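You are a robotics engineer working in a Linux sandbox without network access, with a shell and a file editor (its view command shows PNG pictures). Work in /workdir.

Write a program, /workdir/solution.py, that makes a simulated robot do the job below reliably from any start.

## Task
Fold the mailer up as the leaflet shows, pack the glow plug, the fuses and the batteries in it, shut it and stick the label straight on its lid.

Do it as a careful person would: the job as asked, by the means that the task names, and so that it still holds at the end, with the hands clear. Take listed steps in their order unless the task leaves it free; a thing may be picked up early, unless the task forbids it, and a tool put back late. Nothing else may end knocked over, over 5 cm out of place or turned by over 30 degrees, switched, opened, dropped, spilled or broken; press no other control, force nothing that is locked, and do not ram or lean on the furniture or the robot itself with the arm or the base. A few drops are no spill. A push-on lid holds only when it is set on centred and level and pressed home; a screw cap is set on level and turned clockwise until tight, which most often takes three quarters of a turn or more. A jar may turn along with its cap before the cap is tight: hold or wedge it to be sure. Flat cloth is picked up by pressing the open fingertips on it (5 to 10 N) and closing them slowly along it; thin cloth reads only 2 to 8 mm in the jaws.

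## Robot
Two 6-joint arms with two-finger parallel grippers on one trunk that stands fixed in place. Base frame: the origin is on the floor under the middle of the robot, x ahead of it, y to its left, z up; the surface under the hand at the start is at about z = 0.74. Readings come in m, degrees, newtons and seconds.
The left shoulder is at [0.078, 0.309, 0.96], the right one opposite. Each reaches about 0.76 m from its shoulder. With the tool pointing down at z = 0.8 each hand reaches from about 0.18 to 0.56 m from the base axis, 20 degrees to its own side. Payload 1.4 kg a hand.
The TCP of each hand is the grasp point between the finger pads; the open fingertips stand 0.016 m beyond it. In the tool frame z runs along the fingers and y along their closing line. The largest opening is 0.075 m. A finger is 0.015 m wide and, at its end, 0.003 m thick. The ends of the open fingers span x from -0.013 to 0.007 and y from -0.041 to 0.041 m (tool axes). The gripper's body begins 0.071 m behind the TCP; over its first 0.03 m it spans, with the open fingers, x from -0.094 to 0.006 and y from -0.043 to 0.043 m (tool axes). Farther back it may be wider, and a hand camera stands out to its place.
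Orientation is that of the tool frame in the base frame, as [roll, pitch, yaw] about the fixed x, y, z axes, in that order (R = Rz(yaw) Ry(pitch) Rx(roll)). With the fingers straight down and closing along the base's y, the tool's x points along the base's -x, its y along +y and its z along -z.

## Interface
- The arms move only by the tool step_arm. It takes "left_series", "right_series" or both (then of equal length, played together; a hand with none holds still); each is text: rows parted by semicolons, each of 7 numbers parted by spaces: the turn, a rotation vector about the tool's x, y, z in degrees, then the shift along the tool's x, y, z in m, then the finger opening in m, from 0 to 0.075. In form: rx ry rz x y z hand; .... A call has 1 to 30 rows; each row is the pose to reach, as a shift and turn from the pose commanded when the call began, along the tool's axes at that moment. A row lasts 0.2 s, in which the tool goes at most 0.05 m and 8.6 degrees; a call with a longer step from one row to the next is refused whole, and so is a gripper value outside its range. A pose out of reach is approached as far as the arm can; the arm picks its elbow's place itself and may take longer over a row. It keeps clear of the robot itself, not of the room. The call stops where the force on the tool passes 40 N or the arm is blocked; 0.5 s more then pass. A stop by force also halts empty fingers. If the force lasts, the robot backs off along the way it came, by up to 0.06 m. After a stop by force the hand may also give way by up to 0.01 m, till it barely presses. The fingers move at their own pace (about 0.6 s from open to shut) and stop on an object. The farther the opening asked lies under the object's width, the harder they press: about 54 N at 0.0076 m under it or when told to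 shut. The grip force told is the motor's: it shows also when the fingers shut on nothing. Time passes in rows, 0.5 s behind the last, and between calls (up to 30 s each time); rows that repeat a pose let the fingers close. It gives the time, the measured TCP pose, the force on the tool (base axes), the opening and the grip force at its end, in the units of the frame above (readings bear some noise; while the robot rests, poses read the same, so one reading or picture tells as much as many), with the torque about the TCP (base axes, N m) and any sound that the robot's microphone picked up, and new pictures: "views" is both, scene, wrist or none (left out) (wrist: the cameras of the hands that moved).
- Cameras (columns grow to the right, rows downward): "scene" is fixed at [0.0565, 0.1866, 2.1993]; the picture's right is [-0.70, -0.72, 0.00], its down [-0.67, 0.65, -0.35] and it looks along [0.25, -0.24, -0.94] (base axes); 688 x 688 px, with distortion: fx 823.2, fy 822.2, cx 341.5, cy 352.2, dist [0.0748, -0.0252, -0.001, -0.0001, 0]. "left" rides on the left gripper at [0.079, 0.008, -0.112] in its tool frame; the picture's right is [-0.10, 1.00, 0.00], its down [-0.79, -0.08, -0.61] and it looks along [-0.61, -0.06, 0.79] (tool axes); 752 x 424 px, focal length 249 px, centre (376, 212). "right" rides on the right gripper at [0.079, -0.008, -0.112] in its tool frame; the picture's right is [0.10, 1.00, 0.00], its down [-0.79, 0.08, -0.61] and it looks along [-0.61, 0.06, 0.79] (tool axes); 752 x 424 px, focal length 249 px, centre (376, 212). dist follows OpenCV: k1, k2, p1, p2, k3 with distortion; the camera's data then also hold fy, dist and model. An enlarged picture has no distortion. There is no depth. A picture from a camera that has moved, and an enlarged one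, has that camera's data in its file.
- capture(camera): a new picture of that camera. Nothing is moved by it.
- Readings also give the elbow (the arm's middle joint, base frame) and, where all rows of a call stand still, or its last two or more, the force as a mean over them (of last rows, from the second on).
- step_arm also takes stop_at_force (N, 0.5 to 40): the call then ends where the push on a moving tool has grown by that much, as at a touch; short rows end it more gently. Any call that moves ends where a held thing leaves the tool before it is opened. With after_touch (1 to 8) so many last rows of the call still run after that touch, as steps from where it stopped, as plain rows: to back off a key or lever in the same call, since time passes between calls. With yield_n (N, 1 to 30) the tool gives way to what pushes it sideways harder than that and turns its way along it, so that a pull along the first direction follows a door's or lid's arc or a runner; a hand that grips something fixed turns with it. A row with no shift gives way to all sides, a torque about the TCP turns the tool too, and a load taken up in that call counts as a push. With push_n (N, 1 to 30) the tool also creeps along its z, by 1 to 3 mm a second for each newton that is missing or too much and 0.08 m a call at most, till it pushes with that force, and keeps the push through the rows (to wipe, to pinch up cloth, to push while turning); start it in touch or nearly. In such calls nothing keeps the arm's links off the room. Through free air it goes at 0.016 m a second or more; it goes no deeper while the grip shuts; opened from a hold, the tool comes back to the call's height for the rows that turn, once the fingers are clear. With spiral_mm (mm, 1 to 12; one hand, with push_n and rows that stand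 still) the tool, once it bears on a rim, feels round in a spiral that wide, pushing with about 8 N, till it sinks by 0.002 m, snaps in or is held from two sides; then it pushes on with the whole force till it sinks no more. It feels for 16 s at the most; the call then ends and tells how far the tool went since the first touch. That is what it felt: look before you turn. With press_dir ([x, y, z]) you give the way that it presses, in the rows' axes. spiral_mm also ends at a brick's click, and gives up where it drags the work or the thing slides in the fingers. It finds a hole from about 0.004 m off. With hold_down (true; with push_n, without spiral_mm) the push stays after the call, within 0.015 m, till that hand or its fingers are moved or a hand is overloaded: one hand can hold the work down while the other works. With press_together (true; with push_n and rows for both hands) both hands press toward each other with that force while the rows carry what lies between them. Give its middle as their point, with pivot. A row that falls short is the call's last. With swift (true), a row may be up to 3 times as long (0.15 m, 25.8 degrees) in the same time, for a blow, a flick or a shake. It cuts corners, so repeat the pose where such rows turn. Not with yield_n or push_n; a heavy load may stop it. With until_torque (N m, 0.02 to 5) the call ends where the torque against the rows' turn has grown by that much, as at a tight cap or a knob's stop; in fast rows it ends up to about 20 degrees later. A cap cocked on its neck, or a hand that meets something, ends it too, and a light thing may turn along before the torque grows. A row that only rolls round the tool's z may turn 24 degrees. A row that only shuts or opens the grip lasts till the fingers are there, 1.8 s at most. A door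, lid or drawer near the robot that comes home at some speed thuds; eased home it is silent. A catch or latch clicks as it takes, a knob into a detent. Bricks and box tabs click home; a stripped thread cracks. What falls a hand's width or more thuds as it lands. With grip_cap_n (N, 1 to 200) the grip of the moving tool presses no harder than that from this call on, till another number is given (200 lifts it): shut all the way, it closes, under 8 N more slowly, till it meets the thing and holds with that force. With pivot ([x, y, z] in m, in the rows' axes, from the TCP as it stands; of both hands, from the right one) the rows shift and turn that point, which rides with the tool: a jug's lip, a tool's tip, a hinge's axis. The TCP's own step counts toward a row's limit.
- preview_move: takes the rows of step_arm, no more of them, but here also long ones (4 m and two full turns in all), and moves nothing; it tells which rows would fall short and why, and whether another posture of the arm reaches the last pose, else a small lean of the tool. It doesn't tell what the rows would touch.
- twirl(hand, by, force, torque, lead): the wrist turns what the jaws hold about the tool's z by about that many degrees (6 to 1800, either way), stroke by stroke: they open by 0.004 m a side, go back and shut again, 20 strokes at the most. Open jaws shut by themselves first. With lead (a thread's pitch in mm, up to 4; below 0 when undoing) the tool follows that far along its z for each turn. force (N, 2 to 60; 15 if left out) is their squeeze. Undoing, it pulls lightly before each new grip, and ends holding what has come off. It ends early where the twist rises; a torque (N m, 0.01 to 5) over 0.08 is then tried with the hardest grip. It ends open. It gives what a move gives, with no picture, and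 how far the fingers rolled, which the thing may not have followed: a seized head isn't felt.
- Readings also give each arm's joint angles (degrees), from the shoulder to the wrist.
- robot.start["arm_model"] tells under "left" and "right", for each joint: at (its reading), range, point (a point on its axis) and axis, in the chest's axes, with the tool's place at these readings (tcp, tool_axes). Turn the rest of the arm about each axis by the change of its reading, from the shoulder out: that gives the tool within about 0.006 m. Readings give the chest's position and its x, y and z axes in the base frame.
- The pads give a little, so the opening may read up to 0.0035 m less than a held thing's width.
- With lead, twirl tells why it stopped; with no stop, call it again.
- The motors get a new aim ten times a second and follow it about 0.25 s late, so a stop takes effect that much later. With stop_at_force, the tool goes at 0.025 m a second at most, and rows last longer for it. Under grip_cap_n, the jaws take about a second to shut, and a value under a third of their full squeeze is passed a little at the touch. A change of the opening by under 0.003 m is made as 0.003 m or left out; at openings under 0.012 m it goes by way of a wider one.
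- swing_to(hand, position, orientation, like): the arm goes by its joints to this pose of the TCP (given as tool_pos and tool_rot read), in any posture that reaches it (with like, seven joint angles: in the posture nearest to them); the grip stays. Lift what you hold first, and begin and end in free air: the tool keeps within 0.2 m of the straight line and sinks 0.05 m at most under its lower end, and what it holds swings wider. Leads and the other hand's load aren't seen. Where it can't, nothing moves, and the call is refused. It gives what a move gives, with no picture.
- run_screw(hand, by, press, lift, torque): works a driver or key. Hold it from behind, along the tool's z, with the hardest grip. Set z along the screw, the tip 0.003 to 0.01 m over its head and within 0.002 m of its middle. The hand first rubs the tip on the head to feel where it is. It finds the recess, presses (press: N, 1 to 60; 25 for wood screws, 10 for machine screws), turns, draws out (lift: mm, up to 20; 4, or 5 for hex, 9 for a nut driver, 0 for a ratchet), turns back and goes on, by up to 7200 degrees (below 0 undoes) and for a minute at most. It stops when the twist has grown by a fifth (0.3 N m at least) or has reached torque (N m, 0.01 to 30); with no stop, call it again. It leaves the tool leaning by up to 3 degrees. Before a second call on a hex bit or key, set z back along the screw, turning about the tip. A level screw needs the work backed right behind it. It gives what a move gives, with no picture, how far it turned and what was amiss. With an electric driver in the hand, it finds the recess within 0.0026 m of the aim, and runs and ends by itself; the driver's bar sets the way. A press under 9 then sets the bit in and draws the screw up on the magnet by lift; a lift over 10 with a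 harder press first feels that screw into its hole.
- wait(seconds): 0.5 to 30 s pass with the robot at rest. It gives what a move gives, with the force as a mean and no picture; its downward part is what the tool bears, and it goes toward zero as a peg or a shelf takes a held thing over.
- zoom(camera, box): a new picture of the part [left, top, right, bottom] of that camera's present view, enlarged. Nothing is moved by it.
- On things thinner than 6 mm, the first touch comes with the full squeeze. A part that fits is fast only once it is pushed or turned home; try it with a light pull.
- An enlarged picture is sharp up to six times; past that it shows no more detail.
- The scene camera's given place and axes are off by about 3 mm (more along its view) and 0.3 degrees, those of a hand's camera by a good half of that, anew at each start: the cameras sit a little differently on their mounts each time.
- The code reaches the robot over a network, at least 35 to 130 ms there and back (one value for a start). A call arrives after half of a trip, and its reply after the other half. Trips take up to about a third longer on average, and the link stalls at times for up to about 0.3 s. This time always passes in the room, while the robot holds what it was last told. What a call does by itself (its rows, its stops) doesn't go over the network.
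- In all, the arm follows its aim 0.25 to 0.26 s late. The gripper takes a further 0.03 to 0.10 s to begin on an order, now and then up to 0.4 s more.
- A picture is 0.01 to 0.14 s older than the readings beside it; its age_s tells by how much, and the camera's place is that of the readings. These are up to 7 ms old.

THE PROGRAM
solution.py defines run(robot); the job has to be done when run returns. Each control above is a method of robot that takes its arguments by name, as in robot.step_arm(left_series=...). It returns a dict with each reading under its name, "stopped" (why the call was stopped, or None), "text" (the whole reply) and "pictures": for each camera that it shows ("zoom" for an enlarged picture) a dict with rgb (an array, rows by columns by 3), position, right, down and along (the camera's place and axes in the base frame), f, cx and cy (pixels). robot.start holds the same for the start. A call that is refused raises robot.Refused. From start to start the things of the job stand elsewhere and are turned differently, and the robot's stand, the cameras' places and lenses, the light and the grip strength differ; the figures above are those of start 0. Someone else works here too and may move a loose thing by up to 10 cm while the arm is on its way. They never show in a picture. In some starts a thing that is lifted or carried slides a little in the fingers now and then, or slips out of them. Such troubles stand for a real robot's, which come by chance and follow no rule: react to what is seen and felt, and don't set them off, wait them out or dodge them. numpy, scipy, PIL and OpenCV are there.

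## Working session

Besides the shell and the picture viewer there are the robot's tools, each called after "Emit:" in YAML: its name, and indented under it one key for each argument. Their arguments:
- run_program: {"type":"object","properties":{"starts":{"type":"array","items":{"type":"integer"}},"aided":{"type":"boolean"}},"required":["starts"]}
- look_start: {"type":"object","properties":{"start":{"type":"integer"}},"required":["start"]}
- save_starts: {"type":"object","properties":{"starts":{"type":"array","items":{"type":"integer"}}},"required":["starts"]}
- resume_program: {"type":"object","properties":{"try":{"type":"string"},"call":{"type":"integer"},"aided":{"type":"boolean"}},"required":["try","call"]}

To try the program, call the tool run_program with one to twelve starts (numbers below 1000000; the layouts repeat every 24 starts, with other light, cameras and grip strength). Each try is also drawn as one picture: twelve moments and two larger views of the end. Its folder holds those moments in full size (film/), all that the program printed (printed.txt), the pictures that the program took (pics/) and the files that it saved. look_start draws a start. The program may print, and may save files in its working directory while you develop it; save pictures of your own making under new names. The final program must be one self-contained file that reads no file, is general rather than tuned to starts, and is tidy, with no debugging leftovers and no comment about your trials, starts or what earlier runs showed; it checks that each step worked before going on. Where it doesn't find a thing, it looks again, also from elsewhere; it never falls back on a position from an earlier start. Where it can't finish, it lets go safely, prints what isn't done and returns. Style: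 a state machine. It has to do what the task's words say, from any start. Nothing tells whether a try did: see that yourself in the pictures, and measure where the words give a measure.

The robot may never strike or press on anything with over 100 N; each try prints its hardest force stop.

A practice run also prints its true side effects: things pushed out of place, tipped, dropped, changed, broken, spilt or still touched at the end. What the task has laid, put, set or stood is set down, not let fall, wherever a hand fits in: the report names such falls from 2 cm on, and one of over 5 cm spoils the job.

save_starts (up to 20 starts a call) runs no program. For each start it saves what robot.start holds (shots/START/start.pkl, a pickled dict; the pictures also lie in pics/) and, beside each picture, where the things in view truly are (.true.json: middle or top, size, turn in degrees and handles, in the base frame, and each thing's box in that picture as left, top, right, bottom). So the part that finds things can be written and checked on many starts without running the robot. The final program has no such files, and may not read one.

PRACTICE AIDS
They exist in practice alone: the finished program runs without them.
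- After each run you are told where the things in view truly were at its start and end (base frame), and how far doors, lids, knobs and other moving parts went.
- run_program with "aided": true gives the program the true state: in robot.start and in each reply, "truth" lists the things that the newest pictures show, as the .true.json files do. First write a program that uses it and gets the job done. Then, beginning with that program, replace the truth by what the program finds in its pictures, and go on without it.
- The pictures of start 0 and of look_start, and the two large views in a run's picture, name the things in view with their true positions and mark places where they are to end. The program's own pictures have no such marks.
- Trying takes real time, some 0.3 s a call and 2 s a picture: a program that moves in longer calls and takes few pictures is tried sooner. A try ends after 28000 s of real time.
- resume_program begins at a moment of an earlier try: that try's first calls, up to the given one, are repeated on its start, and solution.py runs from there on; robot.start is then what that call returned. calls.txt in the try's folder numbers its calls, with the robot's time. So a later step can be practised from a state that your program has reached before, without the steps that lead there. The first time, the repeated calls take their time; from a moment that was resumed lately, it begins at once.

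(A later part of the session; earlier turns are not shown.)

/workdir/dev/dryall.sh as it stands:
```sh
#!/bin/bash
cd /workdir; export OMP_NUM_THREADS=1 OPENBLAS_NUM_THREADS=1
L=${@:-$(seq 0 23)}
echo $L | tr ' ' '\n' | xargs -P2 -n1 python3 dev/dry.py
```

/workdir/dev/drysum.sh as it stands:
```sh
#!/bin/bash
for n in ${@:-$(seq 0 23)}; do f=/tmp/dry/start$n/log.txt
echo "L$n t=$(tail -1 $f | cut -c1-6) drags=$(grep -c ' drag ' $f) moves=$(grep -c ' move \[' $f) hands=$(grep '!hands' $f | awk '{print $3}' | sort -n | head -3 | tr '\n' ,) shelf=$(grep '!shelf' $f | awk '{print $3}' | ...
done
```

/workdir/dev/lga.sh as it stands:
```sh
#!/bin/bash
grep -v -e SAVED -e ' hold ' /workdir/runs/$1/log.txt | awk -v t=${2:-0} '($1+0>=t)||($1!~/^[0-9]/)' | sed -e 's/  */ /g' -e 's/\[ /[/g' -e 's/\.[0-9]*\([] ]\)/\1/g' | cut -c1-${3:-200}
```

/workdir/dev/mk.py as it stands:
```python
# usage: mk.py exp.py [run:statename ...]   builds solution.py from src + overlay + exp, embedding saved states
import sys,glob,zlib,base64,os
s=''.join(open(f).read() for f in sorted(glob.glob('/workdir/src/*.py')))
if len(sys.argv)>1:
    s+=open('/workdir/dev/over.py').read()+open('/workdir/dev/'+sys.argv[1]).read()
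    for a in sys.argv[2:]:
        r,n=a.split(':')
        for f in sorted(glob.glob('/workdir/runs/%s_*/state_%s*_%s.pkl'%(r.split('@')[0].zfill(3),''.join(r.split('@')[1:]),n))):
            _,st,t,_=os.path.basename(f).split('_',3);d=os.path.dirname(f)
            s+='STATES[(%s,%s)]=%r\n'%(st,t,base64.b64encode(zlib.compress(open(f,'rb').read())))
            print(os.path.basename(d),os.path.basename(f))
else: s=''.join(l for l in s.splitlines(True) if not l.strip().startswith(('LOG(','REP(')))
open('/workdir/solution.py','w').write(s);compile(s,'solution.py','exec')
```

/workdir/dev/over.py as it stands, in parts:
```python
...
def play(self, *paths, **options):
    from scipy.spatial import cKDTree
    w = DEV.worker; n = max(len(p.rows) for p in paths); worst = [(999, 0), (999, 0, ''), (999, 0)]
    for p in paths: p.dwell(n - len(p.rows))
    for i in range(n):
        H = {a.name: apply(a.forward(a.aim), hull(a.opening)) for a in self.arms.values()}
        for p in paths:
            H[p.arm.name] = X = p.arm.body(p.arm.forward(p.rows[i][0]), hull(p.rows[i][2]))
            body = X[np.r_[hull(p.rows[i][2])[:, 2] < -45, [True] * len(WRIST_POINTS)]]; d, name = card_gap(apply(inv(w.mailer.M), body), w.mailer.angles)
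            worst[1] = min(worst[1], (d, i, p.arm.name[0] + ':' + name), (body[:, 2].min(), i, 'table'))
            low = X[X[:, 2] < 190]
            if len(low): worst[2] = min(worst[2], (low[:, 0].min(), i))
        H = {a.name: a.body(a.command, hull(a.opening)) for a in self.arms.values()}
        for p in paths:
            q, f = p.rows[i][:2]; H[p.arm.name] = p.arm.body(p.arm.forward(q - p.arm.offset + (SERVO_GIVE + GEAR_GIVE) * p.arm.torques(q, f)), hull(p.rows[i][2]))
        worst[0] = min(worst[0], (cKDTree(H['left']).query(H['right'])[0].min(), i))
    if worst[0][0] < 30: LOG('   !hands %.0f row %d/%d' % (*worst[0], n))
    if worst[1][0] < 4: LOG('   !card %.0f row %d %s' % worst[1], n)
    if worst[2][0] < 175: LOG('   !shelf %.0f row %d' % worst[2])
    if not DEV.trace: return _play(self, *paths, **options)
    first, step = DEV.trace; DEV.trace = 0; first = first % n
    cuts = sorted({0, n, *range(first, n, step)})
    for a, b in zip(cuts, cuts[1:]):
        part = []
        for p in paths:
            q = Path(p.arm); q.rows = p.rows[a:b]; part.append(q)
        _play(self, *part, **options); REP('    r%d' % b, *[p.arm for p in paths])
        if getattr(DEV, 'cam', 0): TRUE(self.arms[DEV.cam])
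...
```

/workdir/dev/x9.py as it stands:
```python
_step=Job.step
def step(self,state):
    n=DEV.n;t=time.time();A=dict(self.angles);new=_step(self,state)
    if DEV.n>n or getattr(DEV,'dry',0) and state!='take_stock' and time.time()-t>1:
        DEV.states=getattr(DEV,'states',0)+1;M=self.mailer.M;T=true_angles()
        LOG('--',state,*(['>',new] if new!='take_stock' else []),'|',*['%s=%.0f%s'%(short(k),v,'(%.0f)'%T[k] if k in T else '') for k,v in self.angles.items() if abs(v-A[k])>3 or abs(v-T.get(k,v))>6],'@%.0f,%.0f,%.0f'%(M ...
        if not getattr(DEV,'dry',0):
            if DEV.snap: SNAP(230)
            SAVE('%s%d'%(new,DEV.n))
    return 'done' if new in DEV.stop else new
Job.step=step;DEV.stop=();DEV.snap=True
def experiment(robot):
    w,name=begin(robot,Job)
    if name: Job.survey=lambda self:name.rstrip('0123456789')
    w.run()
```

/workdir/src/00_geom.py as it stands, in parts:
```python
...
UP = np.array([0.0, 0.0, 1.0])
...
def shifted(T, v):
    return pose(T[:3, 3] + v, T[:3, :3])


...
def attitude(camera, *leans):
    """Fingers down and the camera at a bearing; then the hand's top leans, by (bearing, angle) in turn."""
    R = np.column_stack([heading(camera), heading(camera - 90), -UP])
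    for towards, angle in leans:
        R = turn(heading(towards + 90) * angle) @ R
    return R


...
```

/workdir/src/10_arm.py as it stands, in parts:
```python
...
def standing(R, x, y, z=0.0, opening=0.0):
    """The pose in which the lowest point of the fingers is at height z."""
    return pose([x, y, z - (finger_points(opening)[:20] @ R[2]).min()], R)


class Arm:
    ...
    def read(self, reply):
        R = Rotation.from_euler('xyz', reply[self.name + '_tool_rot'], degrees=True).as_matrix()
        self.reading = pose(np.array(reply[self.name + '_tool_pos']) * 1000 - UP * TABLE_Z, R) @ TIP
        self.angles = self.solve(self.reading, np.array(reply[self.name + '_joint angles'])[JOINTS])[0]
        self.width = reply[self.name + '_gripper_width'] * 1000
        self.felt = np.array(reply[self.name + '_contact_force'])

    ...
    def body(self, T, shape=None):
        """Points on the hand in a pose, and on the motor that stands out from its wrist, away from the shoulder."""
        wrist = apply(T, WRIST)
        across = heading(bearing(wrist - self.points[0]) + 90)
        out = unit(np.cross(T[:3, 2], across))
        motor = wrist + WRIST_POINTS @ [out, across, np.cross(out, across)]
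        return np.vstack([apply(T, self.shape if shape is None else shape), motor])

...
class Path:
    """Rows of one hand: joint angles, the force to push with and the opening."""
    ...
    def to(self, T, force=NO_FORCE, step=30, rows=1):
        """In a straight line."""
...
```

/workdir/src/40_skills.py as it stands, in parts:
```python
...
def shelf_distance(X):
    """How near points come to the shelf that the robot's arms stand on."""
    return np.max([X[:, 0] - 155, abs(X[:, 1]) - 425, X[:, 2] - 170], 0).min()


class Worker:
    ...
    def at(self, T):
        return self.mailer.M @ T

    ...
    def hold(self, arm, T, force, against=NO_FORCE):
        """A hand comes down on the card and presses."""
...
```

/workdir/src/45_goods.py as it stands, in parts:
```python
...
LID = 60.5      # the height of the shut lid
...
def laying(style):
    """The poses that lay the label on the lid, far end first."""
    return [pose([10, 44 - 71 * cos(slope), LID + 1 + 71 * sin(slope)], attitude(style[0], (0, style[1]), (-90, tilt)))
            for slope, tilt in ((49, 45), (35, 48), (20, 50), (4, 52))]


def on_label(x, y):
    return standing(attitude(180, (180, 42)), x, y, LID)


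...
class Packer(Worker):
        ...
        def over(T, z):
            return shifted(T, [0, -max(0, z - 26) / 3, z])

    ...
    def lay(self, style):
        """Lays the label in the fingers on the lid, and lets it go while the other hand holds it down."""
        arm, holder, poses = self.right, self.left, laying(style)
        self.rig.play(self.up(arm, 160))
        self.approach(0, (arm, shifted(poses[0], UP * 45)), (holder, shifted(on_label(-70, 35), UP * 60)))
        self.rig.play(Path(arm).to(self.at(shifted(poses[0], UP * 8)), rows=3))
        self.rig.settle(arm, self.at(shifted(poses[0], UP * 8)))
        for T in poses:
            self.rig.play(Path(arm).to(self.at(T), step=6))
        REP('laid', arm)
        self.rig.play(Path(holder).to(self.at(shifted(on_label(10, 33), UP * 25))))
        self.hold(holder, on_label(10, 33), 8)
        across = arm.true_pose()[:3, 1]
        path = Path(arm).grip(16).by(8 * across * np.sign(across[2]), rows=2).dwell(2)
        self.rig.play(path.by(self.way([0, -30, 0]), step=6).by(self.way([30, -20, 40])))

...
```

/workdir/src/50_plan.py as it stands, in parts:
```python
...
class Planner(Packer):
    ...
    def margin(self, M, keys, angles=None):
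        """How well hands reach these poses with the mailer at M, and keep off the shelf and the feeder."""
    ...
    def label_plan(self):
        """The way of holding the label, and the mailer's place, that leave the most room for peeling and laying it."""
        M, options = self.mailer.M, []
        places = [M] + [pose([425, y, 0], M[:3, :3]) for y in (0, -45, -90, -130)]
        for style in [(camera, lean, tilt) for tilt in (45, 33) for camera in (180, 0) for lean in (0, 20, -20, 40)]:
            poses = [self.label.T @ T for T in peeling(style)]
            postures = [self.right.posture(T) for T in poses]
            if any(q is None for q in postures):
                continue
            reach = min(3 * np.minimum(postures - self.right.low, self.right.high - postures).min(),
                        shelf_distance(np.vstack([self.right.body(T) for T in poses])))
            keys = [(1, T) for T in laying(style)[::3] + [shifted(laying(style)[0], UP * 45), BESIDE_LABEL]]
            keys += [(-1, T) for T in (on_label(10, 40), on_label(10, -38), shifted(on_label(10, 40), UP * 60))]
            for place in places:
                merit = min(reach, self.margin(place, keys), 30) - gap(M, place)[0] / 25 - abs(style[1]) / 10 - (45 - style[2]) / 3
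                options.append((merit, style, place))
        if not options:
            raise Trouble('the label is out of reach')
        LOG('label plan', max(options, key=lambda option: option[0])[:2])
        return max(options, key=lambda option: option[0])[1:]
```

```bash
cd /workdir && python3 - <<'E'
s=open('src/45_goods.py').read()
s=s.replace("standing(attitude(180, (180, 42)), x, y, LID)","standing(attitude(180, (180, 50)), x, y, LID)")
s=s.replace("shifted(on_label(-70, 35), UP * 60)","shifted(on_label(-100, 45), UP * 60)")
s=s.replace("""        self.rig.play(Path(holder).to(self.at(shifted(on_label(10, 33), UP * 25))))
        self.hold(holder, on_label(10, 33), 8)""","""        self.rig.play(Path(holder).to(self.at(shifted(on_label(8, 34), UP * 25))))
        self.hold(holder, on_label(8, 34), 6)""")
open('src/45_goods.py','w').write(s)
s=open('src/50_plan.py').read()
s=s.replace("""            for place in places:
                merit = min(reach, self.margin(place, keys), 30) -""","""            apart = cKDTree(self.left.body(M @ on_label(8, 34))).query(self.right.body(M @ laying(style)[-1]))[0].min()
            for place in places:
                merit = min(reach, self.margin(place, keys), apart - 25, 30) -""")
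open('src/50_plan.py','w').write(s)
s=open('dev/over.py').read()
s=s.replace("""            low = X[X[:, 2] < 190]
            if len(low): worst[2] = min(worst[2], (low[:, 0].min(), i))""","""            worst[2] = min(worst[2], (shelf_distance(X), i))""").replace("if worst[2][0] < 175","if worst[2][0] < 10").replace("if worst[0][0] < 30","if worst[0][0] < 24").replace("if worst[1][0] < 4","if worst[1][0] < 1")
open('dev/over.py','w').write(s)
E
python3 dev/mk.py x9.py; dev/dryall.sh 4 10 13 2; dev/drysum.sh 4 10 13 2; grep -e 'label plan' -e hands /tmp/dry/start{4,10,13,2}/log.txt | cut -c1-120; grep -h site /tmp/dry/start*/log.txt | grep flap | awk '{print $3,$4,$5,$6}' | cut -c1-22 | tr '\n' ';'
```

```text
L4 t=521.2  drags=2 moves=4 hands=13,17,23, shelf= 
L10 t=541.8  drags=3 moves=4 hands=9,14,16, shelf= 
L13 t=557.0  drags=3 moves=6 hands=19,23, shelf=0,0, 
L2 t=547.8  drags=3 moves=5 hands=20, shelf= 
/tmp/dry/start4/log.txt: 92.6    !hands 23 row 2/3
/tmp/dry/start4/log.txt: 93.8    !hands 17 row 1/2
/tmp/dry/start4/log.txt:472.2 label plan (np.float64(28.0), (0, 20, 45))
/tmp/dry/start4/log.txt:499.6    !hands 13 row 1/12
/tmp/dry/start10/log.txt: 87.4    !hands 24 row 3/4
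/tmp/dry/start10/log.txt: 88.8    !hands 16 row 2/3
/tmp/dry/start10/log.txt: 90.0    !hands 14 row 0/2
/tmp/dry/start10/log.txt: 91.0    !hands 18 row 0/8
/tmp/dry/start10/log.txt:491.4 label plan (np.float64(14.448533574402916), (0, 0, 33))
/tmp/dry/start10/log.txt:520.4    !hands 9 row 1/11
/tmp/dry/start13/log.txt:123.2    !hands 23 row 1/2
/tmp/dry/start13/log.txt:499.8 label plan (np.float64(20.02486906776459), (180, 20, 45))
/tmp/dry/start13/log.txt:509.6 label plan (np.float64(21.629847032957443), (180, 20, 45))
/tmp/dry/start13/log.txt:536.8    !hands 19 row 1/11
/tmp/dry/start2/log.txt:488.2 label plan (np.float64(14.978526576153552), (180, 20, 33))
/tmp/dry/start2/log.txt:498.0 label plan (np.float64(16.579033623398743), (180, 20, 33))
/tmp/dry/start2/log.txt:527.4    !hands 20 row 1/12
[405. 20.] 180.0 ['ben;[405. 40.] 0.0 ['bendi;[405. 120.] 180.0 ['be;[405. 140.] 180.0 ['be;[405. 20.] 180.0 ['ben;[405. 20.] 0.0 ['bendi;[405. 40.] 0.0 ['bendi;[405. 40.] 0.0 ['bendi;[405. 40.] 0.0 ['bendi;[405. 40.] 0.0 ['bendi;[405. 40.] 0.0 ['bendi;[405. 0.] 180.0 ['bend;[405. 20.] 180.0 ['ben;[405. 40.] 180.0 ['ben;[405. 40.] 0.0 ['bendi;[405. 60.] 180.0 ['ben;[405. -20.] 0.0 ['bend;[405. 120.] 180.0 ['be;[405. 40.] 0.0 ['bendi;[405. -20.] 0.0 ['bend;[405. 40.] 0.0 ['bendi;[405. 40.] 0.0 ['bendi;[405. 40.] 0.0 ['bendi;[405. 40.] 0.0 ['bendi;
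```

Emit:
run_program:
  starts: [44,27,37,31]
  aided: true

```text
start 44: the program ran to its end; ended at 571 s after 417 calls; force stops 0; side effects: none; picture: runs/052_start44/film.png
truly, at the start (base frame, m): mailer middle [0.43, 0.029, 0.741], turned 169.0 degrees; glow plug middle [0.342, 0.237, 0.749], turned 74.0 degrees; mailer inside top [0.43, 0.025, 0.743], turned 169.0 degrees; fuses middle [0.62, 0.158, 0.748], turned -116.0 degrees; batteries middle [0.474, 0.239, 0.748], turned -46.0 degrees; label middle [0.425, -0.518, 0.815], turned -54.0 degrees; mailer right lid wing middle [0.297, -0.119, 0.741], turned to 0.0 degrees (shut 90.0, open 0.0); mailer right back ear middle [0.302, -0.032, 0.741], turned to 0.0 degrees (shut 90.0, open 0.0); mailer lid middle [0.398, -0.138, 0.741], turned to -0.0 degrees (shut 90.0, open 0.0); mailer back wall middle [0.414, -0.056, 0.741], turned to -0.0 degrees (shut 90.0, open 0.0); mailer tuck flap middle [0.383, -0.217, 0.741], turned to -0.0 degrees (shut 90.0, open 0.0); mailer right front ear middle [0.333, 0.133, 0.741], turned to -0.0 degrees (shut 90.0, open 0.0); mailer right outer wall middle [0.31, 0.052, 0.741], turned to -0.0 degrees (shut 90.0, open 0.0); mailer right wall top middle [0.278, 0.058, 0.741], turned to -0.0 degrees (shut 90.0, open 0.0); mailer right inner wall middle [0.247, 0.064, 0.741], turned to -0.0 degrees (shut 90.0, open 0.0); mailer left lid wing middle [0.5, -0.158, 0.741], turned to 0.0 degrees (shut 90.0, open 0.0)
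truly, at the end (base frame, m): mailer middle [0.485, 0.12, 0.741], turned -86.0 degrees; glow plug middle [0.354, 0.326, 0.749], turned 75.0 degrees; mailer inside top [0.489, 0.12, 0.743], turned -86.0 degrees; fuses middle [0.565, 0.412, 0.748], turned -115.0 degrees; batteries middle [0.44, 0.405, 0.748], turned -55.0 degrees; label middle [0.425, -0.518, 0.815], turned -54.0 degrees; mailer left front ear middle [0.443, 0.21, 0.773], turned to 84.1 degrees (shut 90.0, open 0.0); mailer left inner wall middle [0.473, 0.306, 0.742], turned to 0.0 degrees (shut 90.0, open 0.0); mailer left wall top middle [0.475, 0.275, 0.742], turned to 0.0 degrees (shut 90.0, open 0.0); mailer front wall middle [0.425, 0.116, 0.77], turned to 81.2 degrees (shut 90.0, open 0.0); mailer left outer wall middle [0.477, 0.242, 0.742], turned to 0.0 degrees (shut 90.0, open 0.0); mailer left lid wing middle [0.566, 0.229, 0.851], turned to 0.0 degrees (shut 90.0, open 0.0); mailer left back ear middle [0.519, 0.214, 0.775], turned to 86.9 degrees (shut 90.0, open 0.0); label feeder middle [0.459, -0.494, 0.777], turned -54.0 degrees; mailer tuck flap middle [0.588, 0.127, 0.928], turned to 15.2 degrees (shut 90.0, open 0.0); mailer lid middle [0.572, 0.126, 0.85], turned to -0.6 degrees (shut 90.0, open 0.0)
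truly, parts that move: mailer right lid wing turns from 90 (shut) to 0 (open) degrees: 0 at the start, 0 to 0.1 on the way, 0.1 at the end; mailer right back ear turns from 90 (shut) to 0 (open) degrees: 0 at the start, -1.3 to 149.6 on the way, 89.6 at the end; mailer lid turns from 90 (shut) to 0 (open) degrees: -0 at the start, -0.6 to 14.3 on the way, -0.6 at the end; mailer back wall turns from 90 (shut) to 0 (open) degrees: -0 at the start, -0 to 136.1 on the way, 74.5 at the end; mailer tuck flap turns from 90 (shut) to 0 (open) degrees: -0 at the start, -0 to 41.9 on the way, 15.2 at the end; mailer right front ear turns from 90 (shut) to 0 (open) degrees: -0 at the start, -11.2 to 150.9 on the way, 86.1 at the end; mailer right outer wall turns from 90 (shut) to 0 (open) degrees: -0 at the start, -0 to 90.4 on the way, 51.5 at the end; mailer right wall top turns from 90 (shut) to 0 (open) degrees: -0 at the start, -0 to 70 on the way, 37 at the end

start 27: the program ran to its end; ended at 533 s after 481 calls; force stops 2, the hardest at 40 N; side effects: none; picture: runs/052_start27/film.png
truly, at the start (base frame, m): mailer middle [0.463, 0.122, 0.741], turned -92.0 degrees; glow plug middle [0.383, 0.494, 0.749], turned -162.0 degrees; mailer inside top [0.467, 0.122, 0.743], turned -92.0 degrees; fuses middle [0.605, 0.341, 0.748], turned -20.0 degrees; batteries middle [0.557, 0.425, 0.748], turned 69.0 degrees; label middle [0.534, -0.277, 0.815], turned -101.0 degrees; mailer right front ear middle [0.375, 0.01, 0.741], turned to -0.0 degrees (shut 90.0, open 0.0); mailer front wall middle [0.377, 0.125, 0.741], turned to 0.0 degrees (shut 90.0, open 0.0); mailer right outer wall middle [0.459, 0.0, 0.741], turned to -0.0 degrees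 (shut 90.0, open 0.0); mailer right wall top middle [0.458, -0.032, 0.741], turned to 0.0 degrees (shut 90.0, open 0.0); mailer right inner wall middle [0.457, -0.064, 0.741], turned to 0.0 degrees (shut 90.0, open 0.0); mailer left front ear middle [0.382, 0.24, 0.741], turned to -0.0 degrees (shut 90.0, open 0.0); mailer right back ear middle [0.543, 0.005, 0.741], turned to 0.0 degrees (shut 90.0, open 0.0); mailer back wall middle [0.548, 0.12, 0.741], turned to -0.0 degrees (shut 90.0, open 0.0); mailer left outer wall middle [0.466, 0.245, 0.741], turned to -0.0 degrees (shut 90.0, open 0.0); mailer left wall top middle [0.467, 0.277, 0.741], turned to 0.0 degrees (shut 90.0, open 0.0)
truly, at the end (base frame, m): mailer middle [0.432, 0.158, 0.746], turned -87.0 degrees; glow plug middle [0.383, 0.494, 0.749], turned -162.0 degrees; mailer inside top [0.436, 0.158, 0.747], turned -87.0 degrees; fuses middle [0.524, 0.523, 0.748], turned -18.0 degrees; batteries middle [0.47, 0.506, 0.748], turned 85.0 degrees; label middle [0.534, -0.277, 0.815], turned -101.0 degrees; mailer left front ear middle [0.367, 0.269, 0.778], turned to -0.6 degrees (shut 90.0, open 0.0); mailer front wall middle [0.373, 0.155, 0.779], turned to 80.8 degrees (shut 90.0, open 0.0); mailer left outer wall middle [0.425, 0.28, 0.746], turned to 0.2 degrees (shut 90.0, open 0.0); mailer left wall top middle [0.423, 0.312, 0.746], turned to -0.1 degrees (shut 90.0, open 0.0); mailer left inner wall middle [0.422, 0.344, 0.746], turned to -0.0 degrees (shut 90.0, open 0.0); mailer left back ear middle [0.509, 0.277, 0.745], turned to -0.1 degrees (shut 90.0, open 0.0); mailer right front ear middle [0.384, 0.041, 0.779], turned to 9.7 degrees (shut 90.0, open 0.0); mailer back wall middle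 [0.517, 0.163, 0.745], turned to 11.7 degrees (shut 90.0, open 0.0); label feeder middle [0.574, -0.285, 0.777], turned -101.0 degrees; mailer right outer wall middle [0.439, 0.036, 0.746], turned to 0.0 degrees (shut 90.0, open 0.0)
truly, parts that move: mailer right front ear turns from 90 (shut) to 0 (open) degrees: -0 at the start, -10.6 to 23.9 on the way, 9.7 at the end; mailer front wall turns from 90 (shut) to 0 (open) degrees: 0 at the start, 0 to 139.9 on the way, 80.8 at the end; mailer right outer wall turns from 90 (shut) to 0 (open) degrees: -0 at the start, -0 to 4.2 on the way, 0 at the end; mailer right wall top turns from 90 (shut) to 0 (open) degrees: 0 at the start, -0.2 to 0.4 on the way, 0.4 at the end; mailer right inner wall turns from 90 (shut) to 0 (open) degrees: 0 at the start, -0.2 to 0 on the way, -0 at the end; mailer left front ear turns from 90 (shut) to 0 (open) degrees: -0 at the start, -10.6 to 1.2 on the way, -0.6 at the end; mailer right back ear turns from 90 (shut) to 0 (open) degrees: 0 at the start, -0.1 to 166.4 on the way, 96.2 at the end; mailer back wall turns from 90 (shut) to 0 (open) degrees: -0 at the start, -0.1 to 39.6 on the way, 11.7 at the end

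start 37: the program ran to its end; ended at 117 s after 133 calls; force stops 0; side effects: none; picture: runs/052_start37/film.png
truly, at the start (base frame, m): mailer middle [0.321, 0.012, 0.741], turned -100.0 degrees; glow plug middle [0.255, 0.336, 0.749], turned 150.0 degrees; mailer inside top [0.325, 0.012, 0.743], turned -100.0 degrees; fuses middle [0.617, 0.264, 0.748], turned 48.0 degrees; batteries middle [0.501, 0.196, 0.748], turned 174.0 degrees; label middle [0.493, -0.258, 0.815], turned -57.0 degrees; mailer front wall middle [0.237, 0.028, 0.741], turned to 0.0 degrees (shut 90.0, open 0.0); mailer right front ear middle [0.217, -0.085, 0.741], turned to -0.0 degrees (shut 90.0, open 0.0); mailer right outer wall middle [0.299, -0.108, 0.741], turned to -0.0 degrees (shut 90.0, open 0.0); mailer right wall top middle [0.293, -0.14, 0.741], turned to 0.0 degrees (shut 90.0, open 0.0); mailer back wall middle [0.405, -0.003, 0.741], turned to -0.0 degrees (shut 90.0, open 0.0); mailer right inner wall middle [0.287, -0.171, 0.741], turned to 0.0 degrees (shut 90.0, open 0.0); mailer right back ear middle [0.383, -0.116, 0.741], turned to 0.0 degrees (shut 90.0, open 0.0); mailer left front ear middle [0.259, 0.141, 0.741], turned to -0.0 degrees (shut 90.0, open 0.0); mailer left wall top middle [0.349, 0.165, 0.741], turned to 0.0 degrees (shut 90.0, open 0.0); mailer left inner wall middle [0.355, 0.196, 0.741], turned to 0.0 degrees (shut 90.0, open 0.0)
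truly, at the end (base frame, m): mailer middle [0.321, 0.012, 0.741], turned -100.0 degrees; glow plug middle [0.255, 0.336, 0.749], turned 150.0 degrees; mailer inside top [0.325, 0.012, 0.743], turned -100.0 degrees; fuses middle [0.617, 0.264, 0.748], turned 48.0 degrees; batteries middle [0.501, 0.196, 0.748], turned 174.0 degrees; label middle [0.493, -0.258, 0.815], turned -57.0 degrees; mailer left inner wall middle [0.355, 0.196, 0.741], turned to 0.0 degrees (shut 90.0, open 0.0); mailer left wall top middle [0.349, 0.165, 0.741], turned to 0.0 degrees (shut 90.0, open 0.0); mailer left front ear middle [0.259, 0.141, 0.741], turned to -0.0 degrees (shut 90.0, open 0.0); mailer left outer wall middle [0.343, 0.133, 0.741], turned to -0.0 degrees (shut 90.0, open 0.0); mailer right inner wall middle [0.287, -0.171, 0.741], turned to 0.0 degrees (shut 90.0, open 0.0); mailer left back ear middle [0.425, 0.11, 0.741], turned to 0.0 degrees (shut 90.0, open 0.0); mailer right wall top middle [0.293, -0.14, 0.741], turned to 0.0 degrees (shut 90.0, open 0.0); mailer right outer wall middle [0.299, -0.108, 0.741], turned to -0.0 degrees (shut 90.0, open 0.0); mailer front wall middle [0.237, 0.028, 0.741], turned to 0.0 degrees (shut 90.0, open 0.0); mailer right back ear middle [0.383, -0.116, 0.741], turned to 0.0 degrees (shut 90.0, open 0.0)
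truly, parts that move: mailer front wall turns from 90 (shut) to 0 (open) degrees: 0 at the start, 0 to 0 on the way, 0 at the end; mailer right front ear turns from 90 (shut) to 0 (open) degrees: -0 at the start, -0 to -0 on the way, -0 at the end; mailer right outer wall turns from 90 (shut) to 0 (open) degrees: -0 at the start, -0 to -0 on the way, -0 at the end; mailer right wall top turns from 90 (shut) to 0 (open) degrees: 0 at the start, 0 to 0 on the way, 0 at the end; mailer back wall turns from 90 (shut) to 0 (open) degrees: -0 at the start, -0 to -0 on the way, -0 at the end; mailer right inner wall turns from 90 (shut) to 0 (open) degrees: 0 at the start, 0 to 0 on the way, 0 at the end; mailer right back ear turns from 90 (shut) to 0 (open) degrees: 0 at the start, 0 to 0 on the way, 0 at the end; mailer left front ear turns from 90 (shut) to 0 (open) degrees: -0 at the start, -0 to -0 on the way, -0 at the end

start 31: the program ran to its end; ended at 6 s after 18 calls; force stops 0; side effects: none; picture: runs/052_start31/film.png
truly, at the start (base frame, m): mailer middle [0.54, 0.047, 0.741], turned 91.0 degrees; glow plug middle [0.742, 0.394, 0.749], turned 34.0 degrees; mailer inside top [0.536, 0.047, 0.743], turned 91.0 degrees; fuses middle [0.532, 0.533, 0.748], turned -133.0 degrees; batteries middle [0.464, 0.328, 0.748], turned -53.0 degrees; label middle [0.489, -0.276, 0.815], turned -121.0 degrees; mailer tuck flap middle [0.291, 0.043, 0.741], turned to -0.0 degrees (shut 90.0, open 0.0); mailer left lid wing middle [0.372, -0.059, 0.741], turned to 0.0 degrees (shut 90.0, open 0.0); mailer lid middle [0.371, 0.045, 0.741], turned to -0.0 degrees (shut 90.0, open 0.0); mailer left back ear middle [0.458, -0.069, 0.741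], turned to 0.0 degrees (shut 90.0, open 0.0); mailer back wall middle [0.455, 0.046, 0.741], turned to -0.0 degrees (shut 90.0, open 0.0); mailer right lid wing middle [0.368, 0.148, 0.741], turned to 0.0 degrees (shut 90.0, open 0.0); mailer right back ear middle [0.454, 0.161, 0.741], turned to 0.0 degrees (shut 90.0, open 0.0); mailer right inner wall middle [0.537, 0.234, 0.741], turned to 0.0 degrees (shut 90.0, open 0.0); mailer left outer wall middle [0.542, -0.075, 0.741], turned to -0.0 degrees (shut 90.0, open 0.0); mailer right wall top middle [0.538, 0.202, 0.741], turned to 0.0 degrees (shut 90.0, open 0.0)
truly, at the end (base frame, m): mailer middle [0.54, 0.047, 0.741], turned 91.0 degrees; glow plug middle [0.742, 0.394, 0.749], turned 34.0 degrees; mailer inside top [0.536, 0.047, 0.743], turned 91.0 degrees; fuses middle [0.532, 0.533, 0.748], turned -133.0 degrees; batteries middle [0.464, 0.328, 0.748], turned -53.0 degrees; label middle [0.489, -0.276, 0.815], turned -121.0 degrees; mailer right lid wing middle [0.368, 0.148, 0.741], turned to 0.0 degrees (shut 90.0, open 0.0); mailer right back ear middle [0.454, 0.161, 0.741], turned to 0.0 degrees (shut 90.0, open 0.0); label feeder middle [0.524, -0.297, 0.777], turned -121.0 degrees; mailer left lid wing middle [0.372, -0.059, 0.741], turned to 0.0 degrees (shut 90.0, open 0.0); mailer right inner wall middle [0.537, 0.234, 0.741], turned to 0.0 degrees (shut 90.0, open 0.0); mailer lid middle [0.371, 0.045, 0.741], turned to -0.0 degrees (shut 90.0, open 0.0); mailer tuck flap middle [0.291, 0.043, 0.741], turned to -0.0 degrees (shut 90.0, open 0.0); mailer right wall top middle [0.538, 0.202, 0.741], turned to 0.0 degrees (shut 90.0, open 0.0); mailer left back ear middle [0.458, -0.069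, 0.741], turned to 0.0 degrees (shut 90.0, open 0.0); mailer right outer wall middle [0.538, 0.17, 0.741], turned to -0.0 degrees (shut 90.0, open 0.0)
truly, parts that move: mailer tuck flap turns from 90 (shut) to 0 (open) degrees: -0 at the start, -0 to -0 on the way, -0 at the end; mailer left lid wing turns from 90 (shut) to 0 (open) degrees: 0 at the start, 0 to 0 on the way, 0 at the end; mailer lid turns from 90 (shut) to 0 (open) degrees: -0 at the start, -0 to -0 on the way, -0 at the end; mailer left back ear turns from 90 (shut) to 0 (open) degrees: 0 at the start, 0 to 0 on the way, 0 at the end; mailer back wall turns from 90 (shut) to 0 (open) degrees: -0 at the start, -0 to -0 on the way, -0 at the end; mailer right lid wing turns from 90 (shut) to 0 (open) degrees: 0 at the start, 0 to 0 on the way, 0 at the end; mailer right back ear turns from 90 (shut) to 0 (open) degrees: 0 at the start, 0 to 0 on the way, 0 at the end; mailer right inner wall turns from 90 (shut) to 0 (open) degrees: 0 at the start, 0 to 0 on the way, 0 at the end
```

```bash
cd /workdir; cat dev/lgb.sh; cut -c1-220 runs/052_start31/log.txt; cut -c1-200 runs/052_start37/log.txt | head -30
```

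```text
#!/bin/bash
/workdir/dev/lga.sh "$1*" ${2:-0} ${3:-230} | sed -E -e 's/ (RF|RB|LF|LB|Rou|Lou|Rto|Lto|Rin|Lin)=[89][0-9](\([0-9]*\))?//g'
  0.0   see1 s ok 457/70 d-1,0,1
  0.0   see2 lr ok 717/104 d-5,1,-0
  0.0   spot glow plug scene (array([737.9, 390.7,   9.4]), 33)
  0.0   spot fuses scene None
  0.0   spot batteries scene (array([459.9, 325. ,   7.8]), 127)
  0.0   spot label scene (array([ 486.6, -276.2,   75.4]), -121)
  3.4   see3 lr ok 568/150 d-2,-1,-0
  3.4 -- survey > lay_plan | @535,46,91 @540,47,91 t0 c4
  3.4   spot fuses scene (array([527.3, 531.3,   8.3]), 45)
  3.4 TROUBLE lay_plan 0.0751 is not a number from 0 to 0.075
  3.4 -- lay_plan > recover | @535,46,91 @540,47,91 t0 c6
  3.4 TROUBLE recover 0.0751 is not a number from 0 to 0.075
  3.4 TROUBLE recover 0.0751 is not a number from 0 to 0.075
  3.4 TROUBLE recover 0.0751 is not a number from 0 to 0.075
  3.4 TROUBLE recover 0.0751 is not a number from 0 to 0.075
  3.4 TROUBLE recover 0.0751 is not a number from 0 to 0.075
  3.4 TROUBLE recover 0.0751 is not a number from 0 to 0.075
  3.4 TROUBLE recover 0.0751 is not a number from 0 to 0.075
  3.4 TROUBLE recover 0.0751 is not a number from 0 to 0.075
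  3.4 TROUBLE recover 0.0751 is not a number from 0 to 0.075
  3.4 PRINT Stopped: trouble in recover: 0.0751 is not a number from 0 to 0.075
  3.4 PRINT The hands are not clear: 0.0751 is not a number from 0 to 0.075
  3.4 PRINT Not done: raising the front and the back wall
  3.4 PRINT Not done: folding the ears in
  3.4 PRINT Not done: rolling the side walls in
  3.4 PRINT Not done: packing the goods
  3.4 PRINT Not done: folding the wings of the lid
  3.4 PRINT Not done: folding the tuck flap
  3.4 PRINT Not done: shutting the lid
  3.4 PRINT Not done: peeling the label off
  3.4 PRINT Not done: laying the label on the lid
  3.4 PRINT Not done: sticking the label down straight
  0.0   see1 s ok 386/107 d0,1,-1
  0.0   see2 lr ok 1000/19 d5,3,0
  0.0   spot glow plug scene (array([256. , 332.3,   9.8]), -30)
  0.0   spot fuses scene (array([616.3, 258.5,   8.2]), 46)
  0.0   spot batteries scene (array([500.9, 190.6,   7.8]), -6)
  0.0   spot label scene (array([ 492. , -260.9,   74.9]), -58)
  3.4   see3 lr ok 946/24 d0,1,-0
  3.4 -- survey > lay_plan | @321,11,-101 @321,12,-100 t0 c4
  3.4 site [405.  20.] 0.0 ['bending the flap to 42 degrees', 'bending the front to 40 degrees', 'bending the back to 131 degrees']
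  3.4 site [405.  60.] 0.0 ['bending the front to 142 degrees']
  3.4 site [400. 120.] -90.0 ['bending the right back ear to 150 degrees', 'bending the right front ear to 150 degrees', 'bending the left back ear to 150 degrees', 'bending the left front ear to 150 
  3.4 site [400. 180.] -90.0 ['bending the right outer to 70 degrees', 'bending the right outer to 250 degrees', 'bending the left outer to 17 degrees', 'bending the left outer to 70 degrees', 'bendin
  3.4 drag glow plug [256.  332.3] [310. 478.] [198, 226]
  3.4    !shelf 6 row 13
 10.9   spot glow plug left (array([256.8, 333.9,   7.2]), -29)
 10.9    !shelf -0 row 1
 12.3    !shelf 0 row 0
 13.1    !shelf 0 row 0
 14.2 slid l [-302.2 -127.2   25.5] aim [-458.6  -97.5   20.9] F [0.9 0.6 2.6] |  @321,12,-100 t0
 15.4   spot glow plug left (array([252.9, 330.2,   6.6]), -30)
 15.4 -- move_carton | @321,11,-101 @321,12,-100 t0 c12
 15.4 drag glow plug [252.9 330.2] [310. 478.] [198, 226]
 15.4    !shelf 4 row 6
 19.4   spot glow plug left None
 19.4    !shelf 4 row 0
 20.5   spot glow plug scene (array([256.1, 333.2,   9.8]), -30)
 20.5 -- move_carton | @321,11,-101 @321,12,-100 t0 c17
 20.5 drag glow plug [256.1 333.2] [310. 478.] [176, 226]
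 20.5    !shelf 9 row 2
 23.6   spot glow plug left None
```

```bash
cd /workdir && cut -c1-170 runs/052_start44/log.txt | grep -v -e ' see.* ok ' -e 'stroke' -e ' hold ' -e dwell | head -120
```

```text
  0.0   spot glow plug scene None
  0.0   spot fuses scene (array([623.1, 157.3,   8.1]), 64)
  0.0   spot batteries scene (array([476.7, 240.7,   8. ]), -44)
  0.0   spot label scene (array([ 429.2, -516.2,   75.1]), -54)
  3.4 -- survey > lay_plan | @433,33,169 @430,29,169 t0 c4
  3.4   spot glow plug scene (array([343.6, 235.1,   9.5]), 74)
  6.1 site [405.  40.] 180.0 ['bending the flap to 42 degrees', 'bending the front to 40 degrees', 'bending the back to 131 degrees', 'bending the front to 142 degrees']
  6.1 site [420.  40.] -90.0 ['bending the right back ear to 150 degrees', 'bending the right front ear to 150 degrees', 'bending the left back ear to 150 degrees', 'bend
  6.1 -- lay_plan | @433,33,169 @430,29,169 t0 c7
  6.1 drag glow plug [343.6 235.1] [343. 324.] [129]
 11.4   spot glow plug left (array([342.1, 237.3,   9.2]), 76)
 16.1 slid l [ 148.3 -277.8   18.7] aim [ 145.  -271.4   21.1] F [2.1 3.  4.3] |  @430,29,169 t0
 17.3   spot glow plug left (array([347.7, 329.1,   9.9]), 78)
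 17.3 -- move_carton | @433,33,169 @430,29,169 t0 c15
 27.0 touch flap [ 6.5 -2.6  3.5] F [ 4.2 13.6  5.9]
 33.2 -- raise_walls | fl=17(18) @428,36,170 @430,27,169 t0 c27
 43.0 touch front [ 6.1 -1.3 -1.6] F [  5.3 -14.7   3.5]
 49.3 -- raise_walls | fr=11(12) @430,40,170 @431,35,170 t0 c39
 59.6 touch back [ 6.  11.2  3.6] F [-2.3  9.8  7.5]
 75.4 -- raise_walls | ba=74(74) @429,39,170 @431,34,170 t0 c54
 75.4 drag batteries [476.7 240.7] [541. 302.] [126]
 83.3   spot batteries left (array([479.8, 246.3,   7.9]), 135)
 88.3 slid l [ -65.1 -296.5    8.8] aim [ -67.1 -284.3   18.1] F [4.5 1.3 1.9] | fr=14 fl=15 @431,34,170 t0
 89.7   spot batteries left (array([503.8, 265.3,   9.5]), 134)
 89.7 -- move_carton | @429,39,170 @431,34,170 t0 c63
 89.7 drag batteries [503.8 265.3] [519. 324.] [95]
 92.3   spot batteries left (array([509. , 267.9,   7.9]), 134)
 96.8 slid l [ -45.3 -302.9   17.8] aim [ -44.2 -299.6   18.1] F [3.7 2.9 5.3] | fr=14 fl=15 @431,34,170 t0
 98.2   spot batteries left (array([524.1, 314.6,   7.6]), 131)
 98.2 -- move_carton | @429,39,170 @431,34,170 t0 c71
109.5 touch front [0.7 1.3 3.4] F [-0.9 -3.6  1.7]
113.9    !hands 23 row 1/2
114.9    !hands 20 row 0/1
115.8    !hands 19 row 0/1
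116.7    !hands 17 row 0/1
125.5 -- raise_walls | fr=81(82) fl=12(15) @431,37,170 @431,34,170 t0 c90
125.5 drag fuses [623.1 157.3] [563. 412.] [586]
135.9   spot fuses left (array([625.1, 162.9,  11.8]), 65)
143.9 slid l [ -65.2 -406.1   20.7] aim [ -64.1 -397.9   17.9] F [2.9 3.2 6.1] | fr=82 ba=74 fl=15 @431,34,170 t0
145.4   spot fuses left (array([567. , 424.4,  12.6]), 66)
145.4 -- move_carton | @431,37,170 @431,34,170 t0 c101
145.4 move [431.5  37.4] 169.8 -> [420.  40.] -90.0
158.2 pinched l [ 13.1 -59.3  30.3] aim [ 18.  -61.   29.5] F [1.2 0.5 1.7] w 2.7 | fr=81 ba=74 @431,34,170 t0
158.2    !card -1 row 15 l:right wing 23
163.7 carried l [ 13.  -59.7  32. ] aim [ 10.5 -61.4  30.3] F [-1.2 -3.5  0.3] w 2.7 | fr=81 ba=67 @427,28,-114 t0
165.7 -- move_mailer | ba=69(67) @426,35,-112 @427,28,-113 t0 c115
165.7 move [425.8  35.4] -112.0 -> [420.  40.] -90.0
180.8 pinched l [-17.6 -60.1  28.3] aim [-18.  -60.9  29.5] F [-0.9 -0.   0.6] w 2.7 | fr=81 ba=67 @430,27,-113 t0
183.9 carried l [-17.8 -60.2  29.1] aim [-20.9 -60.4  28.3] F [-1.2 -1.1  1.2] w 2.7 | fr=81 ba=66 @424,29,-92 t0
185.9 -- move_mailer | @425,39,-91 @424,29,-92 t0 c128
196.3 touch right back ear [ 0.5 -2.1 -4.3] F [-0.3  5.8 -1.5]
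205.7 -- fold_ears | ba=56(56) RB=31(33) @431,39,-88 @433,30,-89 t0 c141
214.3 touch right back ear [-0.6 -4.1 -3.9] F [-0.3  5.1 -1.7]
227.6 -- fold_ears | RB=81(84) @430,39,-88 @436,29,-89 t0 c157
237.1 touch right front ear [-0.8  0.7  0.2] F [ 0.9 -4.2  1.4]
250.8 -- fold_ears | fr=82(70) RF=89(86) @432,38,-88 @437,28,-89 t0 c173
261.5 touch left back ear [ 0.1 -3.6 -4.8] F [-1.6  5.9 -1.8]
275.3 -- fold_ears | fr=82(70) RF=85(86) LB=86(87) @430,40,-88 @442,31,-89 t0 c189
284.9 touch left front ear [-0.8 -2.5  1.1] F [-1.  -4.3  2.6]
298.4 -- fold_ears | fr=82(71) LF=88(84) @435,43,-88 @445,33,-89 t0 c205
308.4 touch right outer [-1.1 -4.8  3.9] F [14.5 -5.3  5.4]
314.8 -- roll_sides | fr=82(72) Rto=15(12) LF=83(84) @438,43,-88 @448,30,-89 t0 c217
324.1 touch right outer [11.1 -1.5  1. ] F [6.7 0.9 6. ]
334.0 -- roll_sides | fr=82(72) Rou=35(34) Rto=19(20) Rin=4(8) @444,41,-87 @451,28,-88 t0 c230
344.3 clamped l [-79.5   3.8  54.5] aim [-78.   -0.1  54.8] F [-3.4  0.4 15.6] w 26.1 | fr=82 ba=88 Rin=8 LF=83 LB=87 @452,28,-88 t0
352.1 clamped l [-79.   -2.5  54.7] aim [-77.8  -1.5  54.8] F [-2.   0.5 16.5] w 27.3 | fr=92 ba=86 Rin=8 LF=86 LB=89 @452,27,-88 t0
357.1 touch right outer [-4.6 -3.7 -0.9] F [ 1.1 -2.   1.3]
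362.1 rolled r [85.   0.6 24.5] aim [84.2  0.  20.2] F [-0.3 -0.2  3.8] w 28.9 | RF=90 RB=90 Rou=90 Rto=70 Rin=93 LF=88 LB=90 @452,27,-88 t0
365.4 squeezed r [89.6  0.3 24.9] aim [85.   0.6 24.5] F [ 5.1 -5.4  1.2] w 8.6 | RF=90 RB=90 Rou=90 Rto=61 Rin=119 LF=91 LB=92 @452,27,-88 t0
367.5 slid r [93.6 -1.4 22.1] aim [89.6  0.3 22.9] F [ 0.2 -2.  26.7] w 8.6 | RF=90 RB=90 Rou=90 Rto=61 Rin=119 LF=91 LB=92 @452,27,-88 t0
370.7 up r [90.2  5.3 83.9] aim [93.6 -1.4 80. ] F [ 0.6 -0.4 -0.5] w 30.4 | RF=89 RB=87 Rou=75 Rto=38 Rin=70 LF=94 LB=94 @452,27,-88 t2
372.0 -- roll_sides | fr=86 ba=85 li=-6 RF=90(86) RB=90(84) Rou=90(59) Rto=87(38) Rin=91(70) LB=88(87) @444,41,-87 @452,27,-88 t0 c252
379.8 -- seat_tabs | fr=83 ba=88 RB=90(84) Rou=89(52) Rto=87(37) Rin=91(68) @445,39,-87 @453,23,-88 t0 c262
387.4 -- seat_tabs | ba=76 fl=18 RB=90(84) Rou=88(52) Rto=87(37) Rin=92(68) @446,36,-87 @453,24,-88 t0 c272
395.2 -- seat_tabs | Rou=87(52) Rto=87(38) Rin=92(69) @448,37,-87 @453,24,-88 t0 c282
404.8 STOPPED stopped in row 2 (right hand): the arm was blocked; the commanded pose is now the measured one
404.8 TROUBLE roll_sides stopped in row 2 (right hand): the arm was blocked; the commanded pose is now the measured one
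404.8 -- roll_sides > recover | ba=74(87) RB=90(150) Rou=87(75) Rto=88(38) Rin=92(75) @449,39,-86 @454,24,-87 t0 c288
412.4   spot glow plug scene None
412.4   spot fuses scene (array([566.4, 414.3,   8.3]), 67)
412.4   spot batteries scene (array([522.7, 310.5,   8. ]), -43)
412.4   spot glow plug left (array([342.8, 338. ,  11.4]), 77)
412.4 -- recover | fl=80 Rto=88(37) Rin=92(68) @452,40,-85 @454,24,-88 t0 c298
427.1 STOPPED stopped in row 2 (right hand): the arm was blocked; the commanded pose is now the measured one
427.1 TROUBLE roll_sides stopped in row 2 (right hand): the arm was blocked; the commanded pose is now the measured one
427.1 -- roll_sides > recover | fl=37 RB=93(145) Rou=88(77) Rto=89(44) Rin=93(67) @458,50,-85 @467,51,-87 t0 c304
434.8   spot glow plug scene None
434.8   spot fuses scene (array([566.4, 414.4,   8.3]), 67)
434.8   spot batteries scene (array([522.4, 310.6,   8.1]), 132)
434.8   spot glow plug left (array([343.8, 331.6,  10.4]), 77)
434.8 -- recover | fl=15 Rto=89(37) Rin=93(68) @463,62,-85 @465,54,-87 t0 c314
449.7 STOPPED stopped in row 2 (right hand): the arm was blocked; the commanded pose is now the measured one
449.7 TROUBLE roll_sides stopped in row 2 (right hand): the arm was blocked; the commanded pose is now the measured one
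449.7 -- roll_sides > recover | ba=74(85) fl=58 RB=90(142) Rou=88(78) Rto=90(40) Rin=93(71) @468,71,-85 @474,72,-87 t0 c320
457.3   spot glow plug scene None
457.3   spot fuses scene (array([566.3, 414.3,   8.3]), 67)
457.3   spot batteries scene (array([523.2, 311. ,   8. ]), -42)
457.3   spot glow plug left (array([344.8, 329.2,  10.7]), 76)
457.3 -- recover | fr=77(82) fl=57(15) Rto=90(37) @466,80,-86 @471,75,-88 t0 c330
457.3 drag batteries [523.2 311. ] [453. 390.] [132]
467.0   spot batteries left (array([519.6, 315.9,   7.5]), 133)
473.5 slid l [-318.5  -30.6    7.8] aim [-315.6    5.7   18.1] F [ 0.2  4.3 -1.3] | fr=82 ba=74 Rto=37 LF=84 LB=87 @471,75,-88 t0
475.0   spot batteries left (array([499.3, 336.4,   7.6]), 131)
475.0 -- move_carton | @466,80,-86 @471,75,-88 t0 c340
475.0 drag batteries [499.3 336.4] [431. 390.] [110]
477.7   spot batteries left (array([498.9, 338. ,   7.6]), 131)
484.1 slid l [-313.6  -52.     8.8] aim [-313.7  -13.3   18.1] F [-0.5  2.1 -1. ] | fr=82 ba=74 Rto=37 LF=84 LB=87 @471,75,-88 t0
485.5   spot batteries left (array([458.2, 369.6,   8.1]), 130)
485.5 -- move_carton | @466,80,-86 @471,75,-88 t0 c350
485.5 drag batteries [458.2 369.6] [453. 390.] [44]
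488.0   spot batteries left (array([459.2, 370.7,   7.8]), 130)
494.1 slid l [-310.     1.5   20.4] aim [-311.6   10.    18.1] F [1.  3.  3.2] | fr=82 ba=74 LF=84 LB=87 @471,75,-88 t0
495.6   spot batteries left (array([454.7, 386.9,   8.7]), 129)
495.6 -- move_carton | @466,80,-86 @471,75,-88 t0 c360
505.1 STOPPED stopped in row 2 (right hand): the arm was blocked; the commanded pose is now the measured one
505.1 TROUBLE roll_sides stopped in row 2 (right hand): the arm was blocked; the commanded pose is now the measured one
505.1 -- roll_sides > recover | fr=81(81) ba=74(87) fl=53 RB=90(140) Rou=88(79) Rto=89(42) Rin=92(70) @473,89,-86 @481,90,-87 t0 c366
512.7   spot glow plug scene None
512.7   spot fuses scene (array([566.3, 414.4,   8.3]), 67)
512.7   spot batteries scene (array([459.2, 383.2,   8. ]), 126)
```

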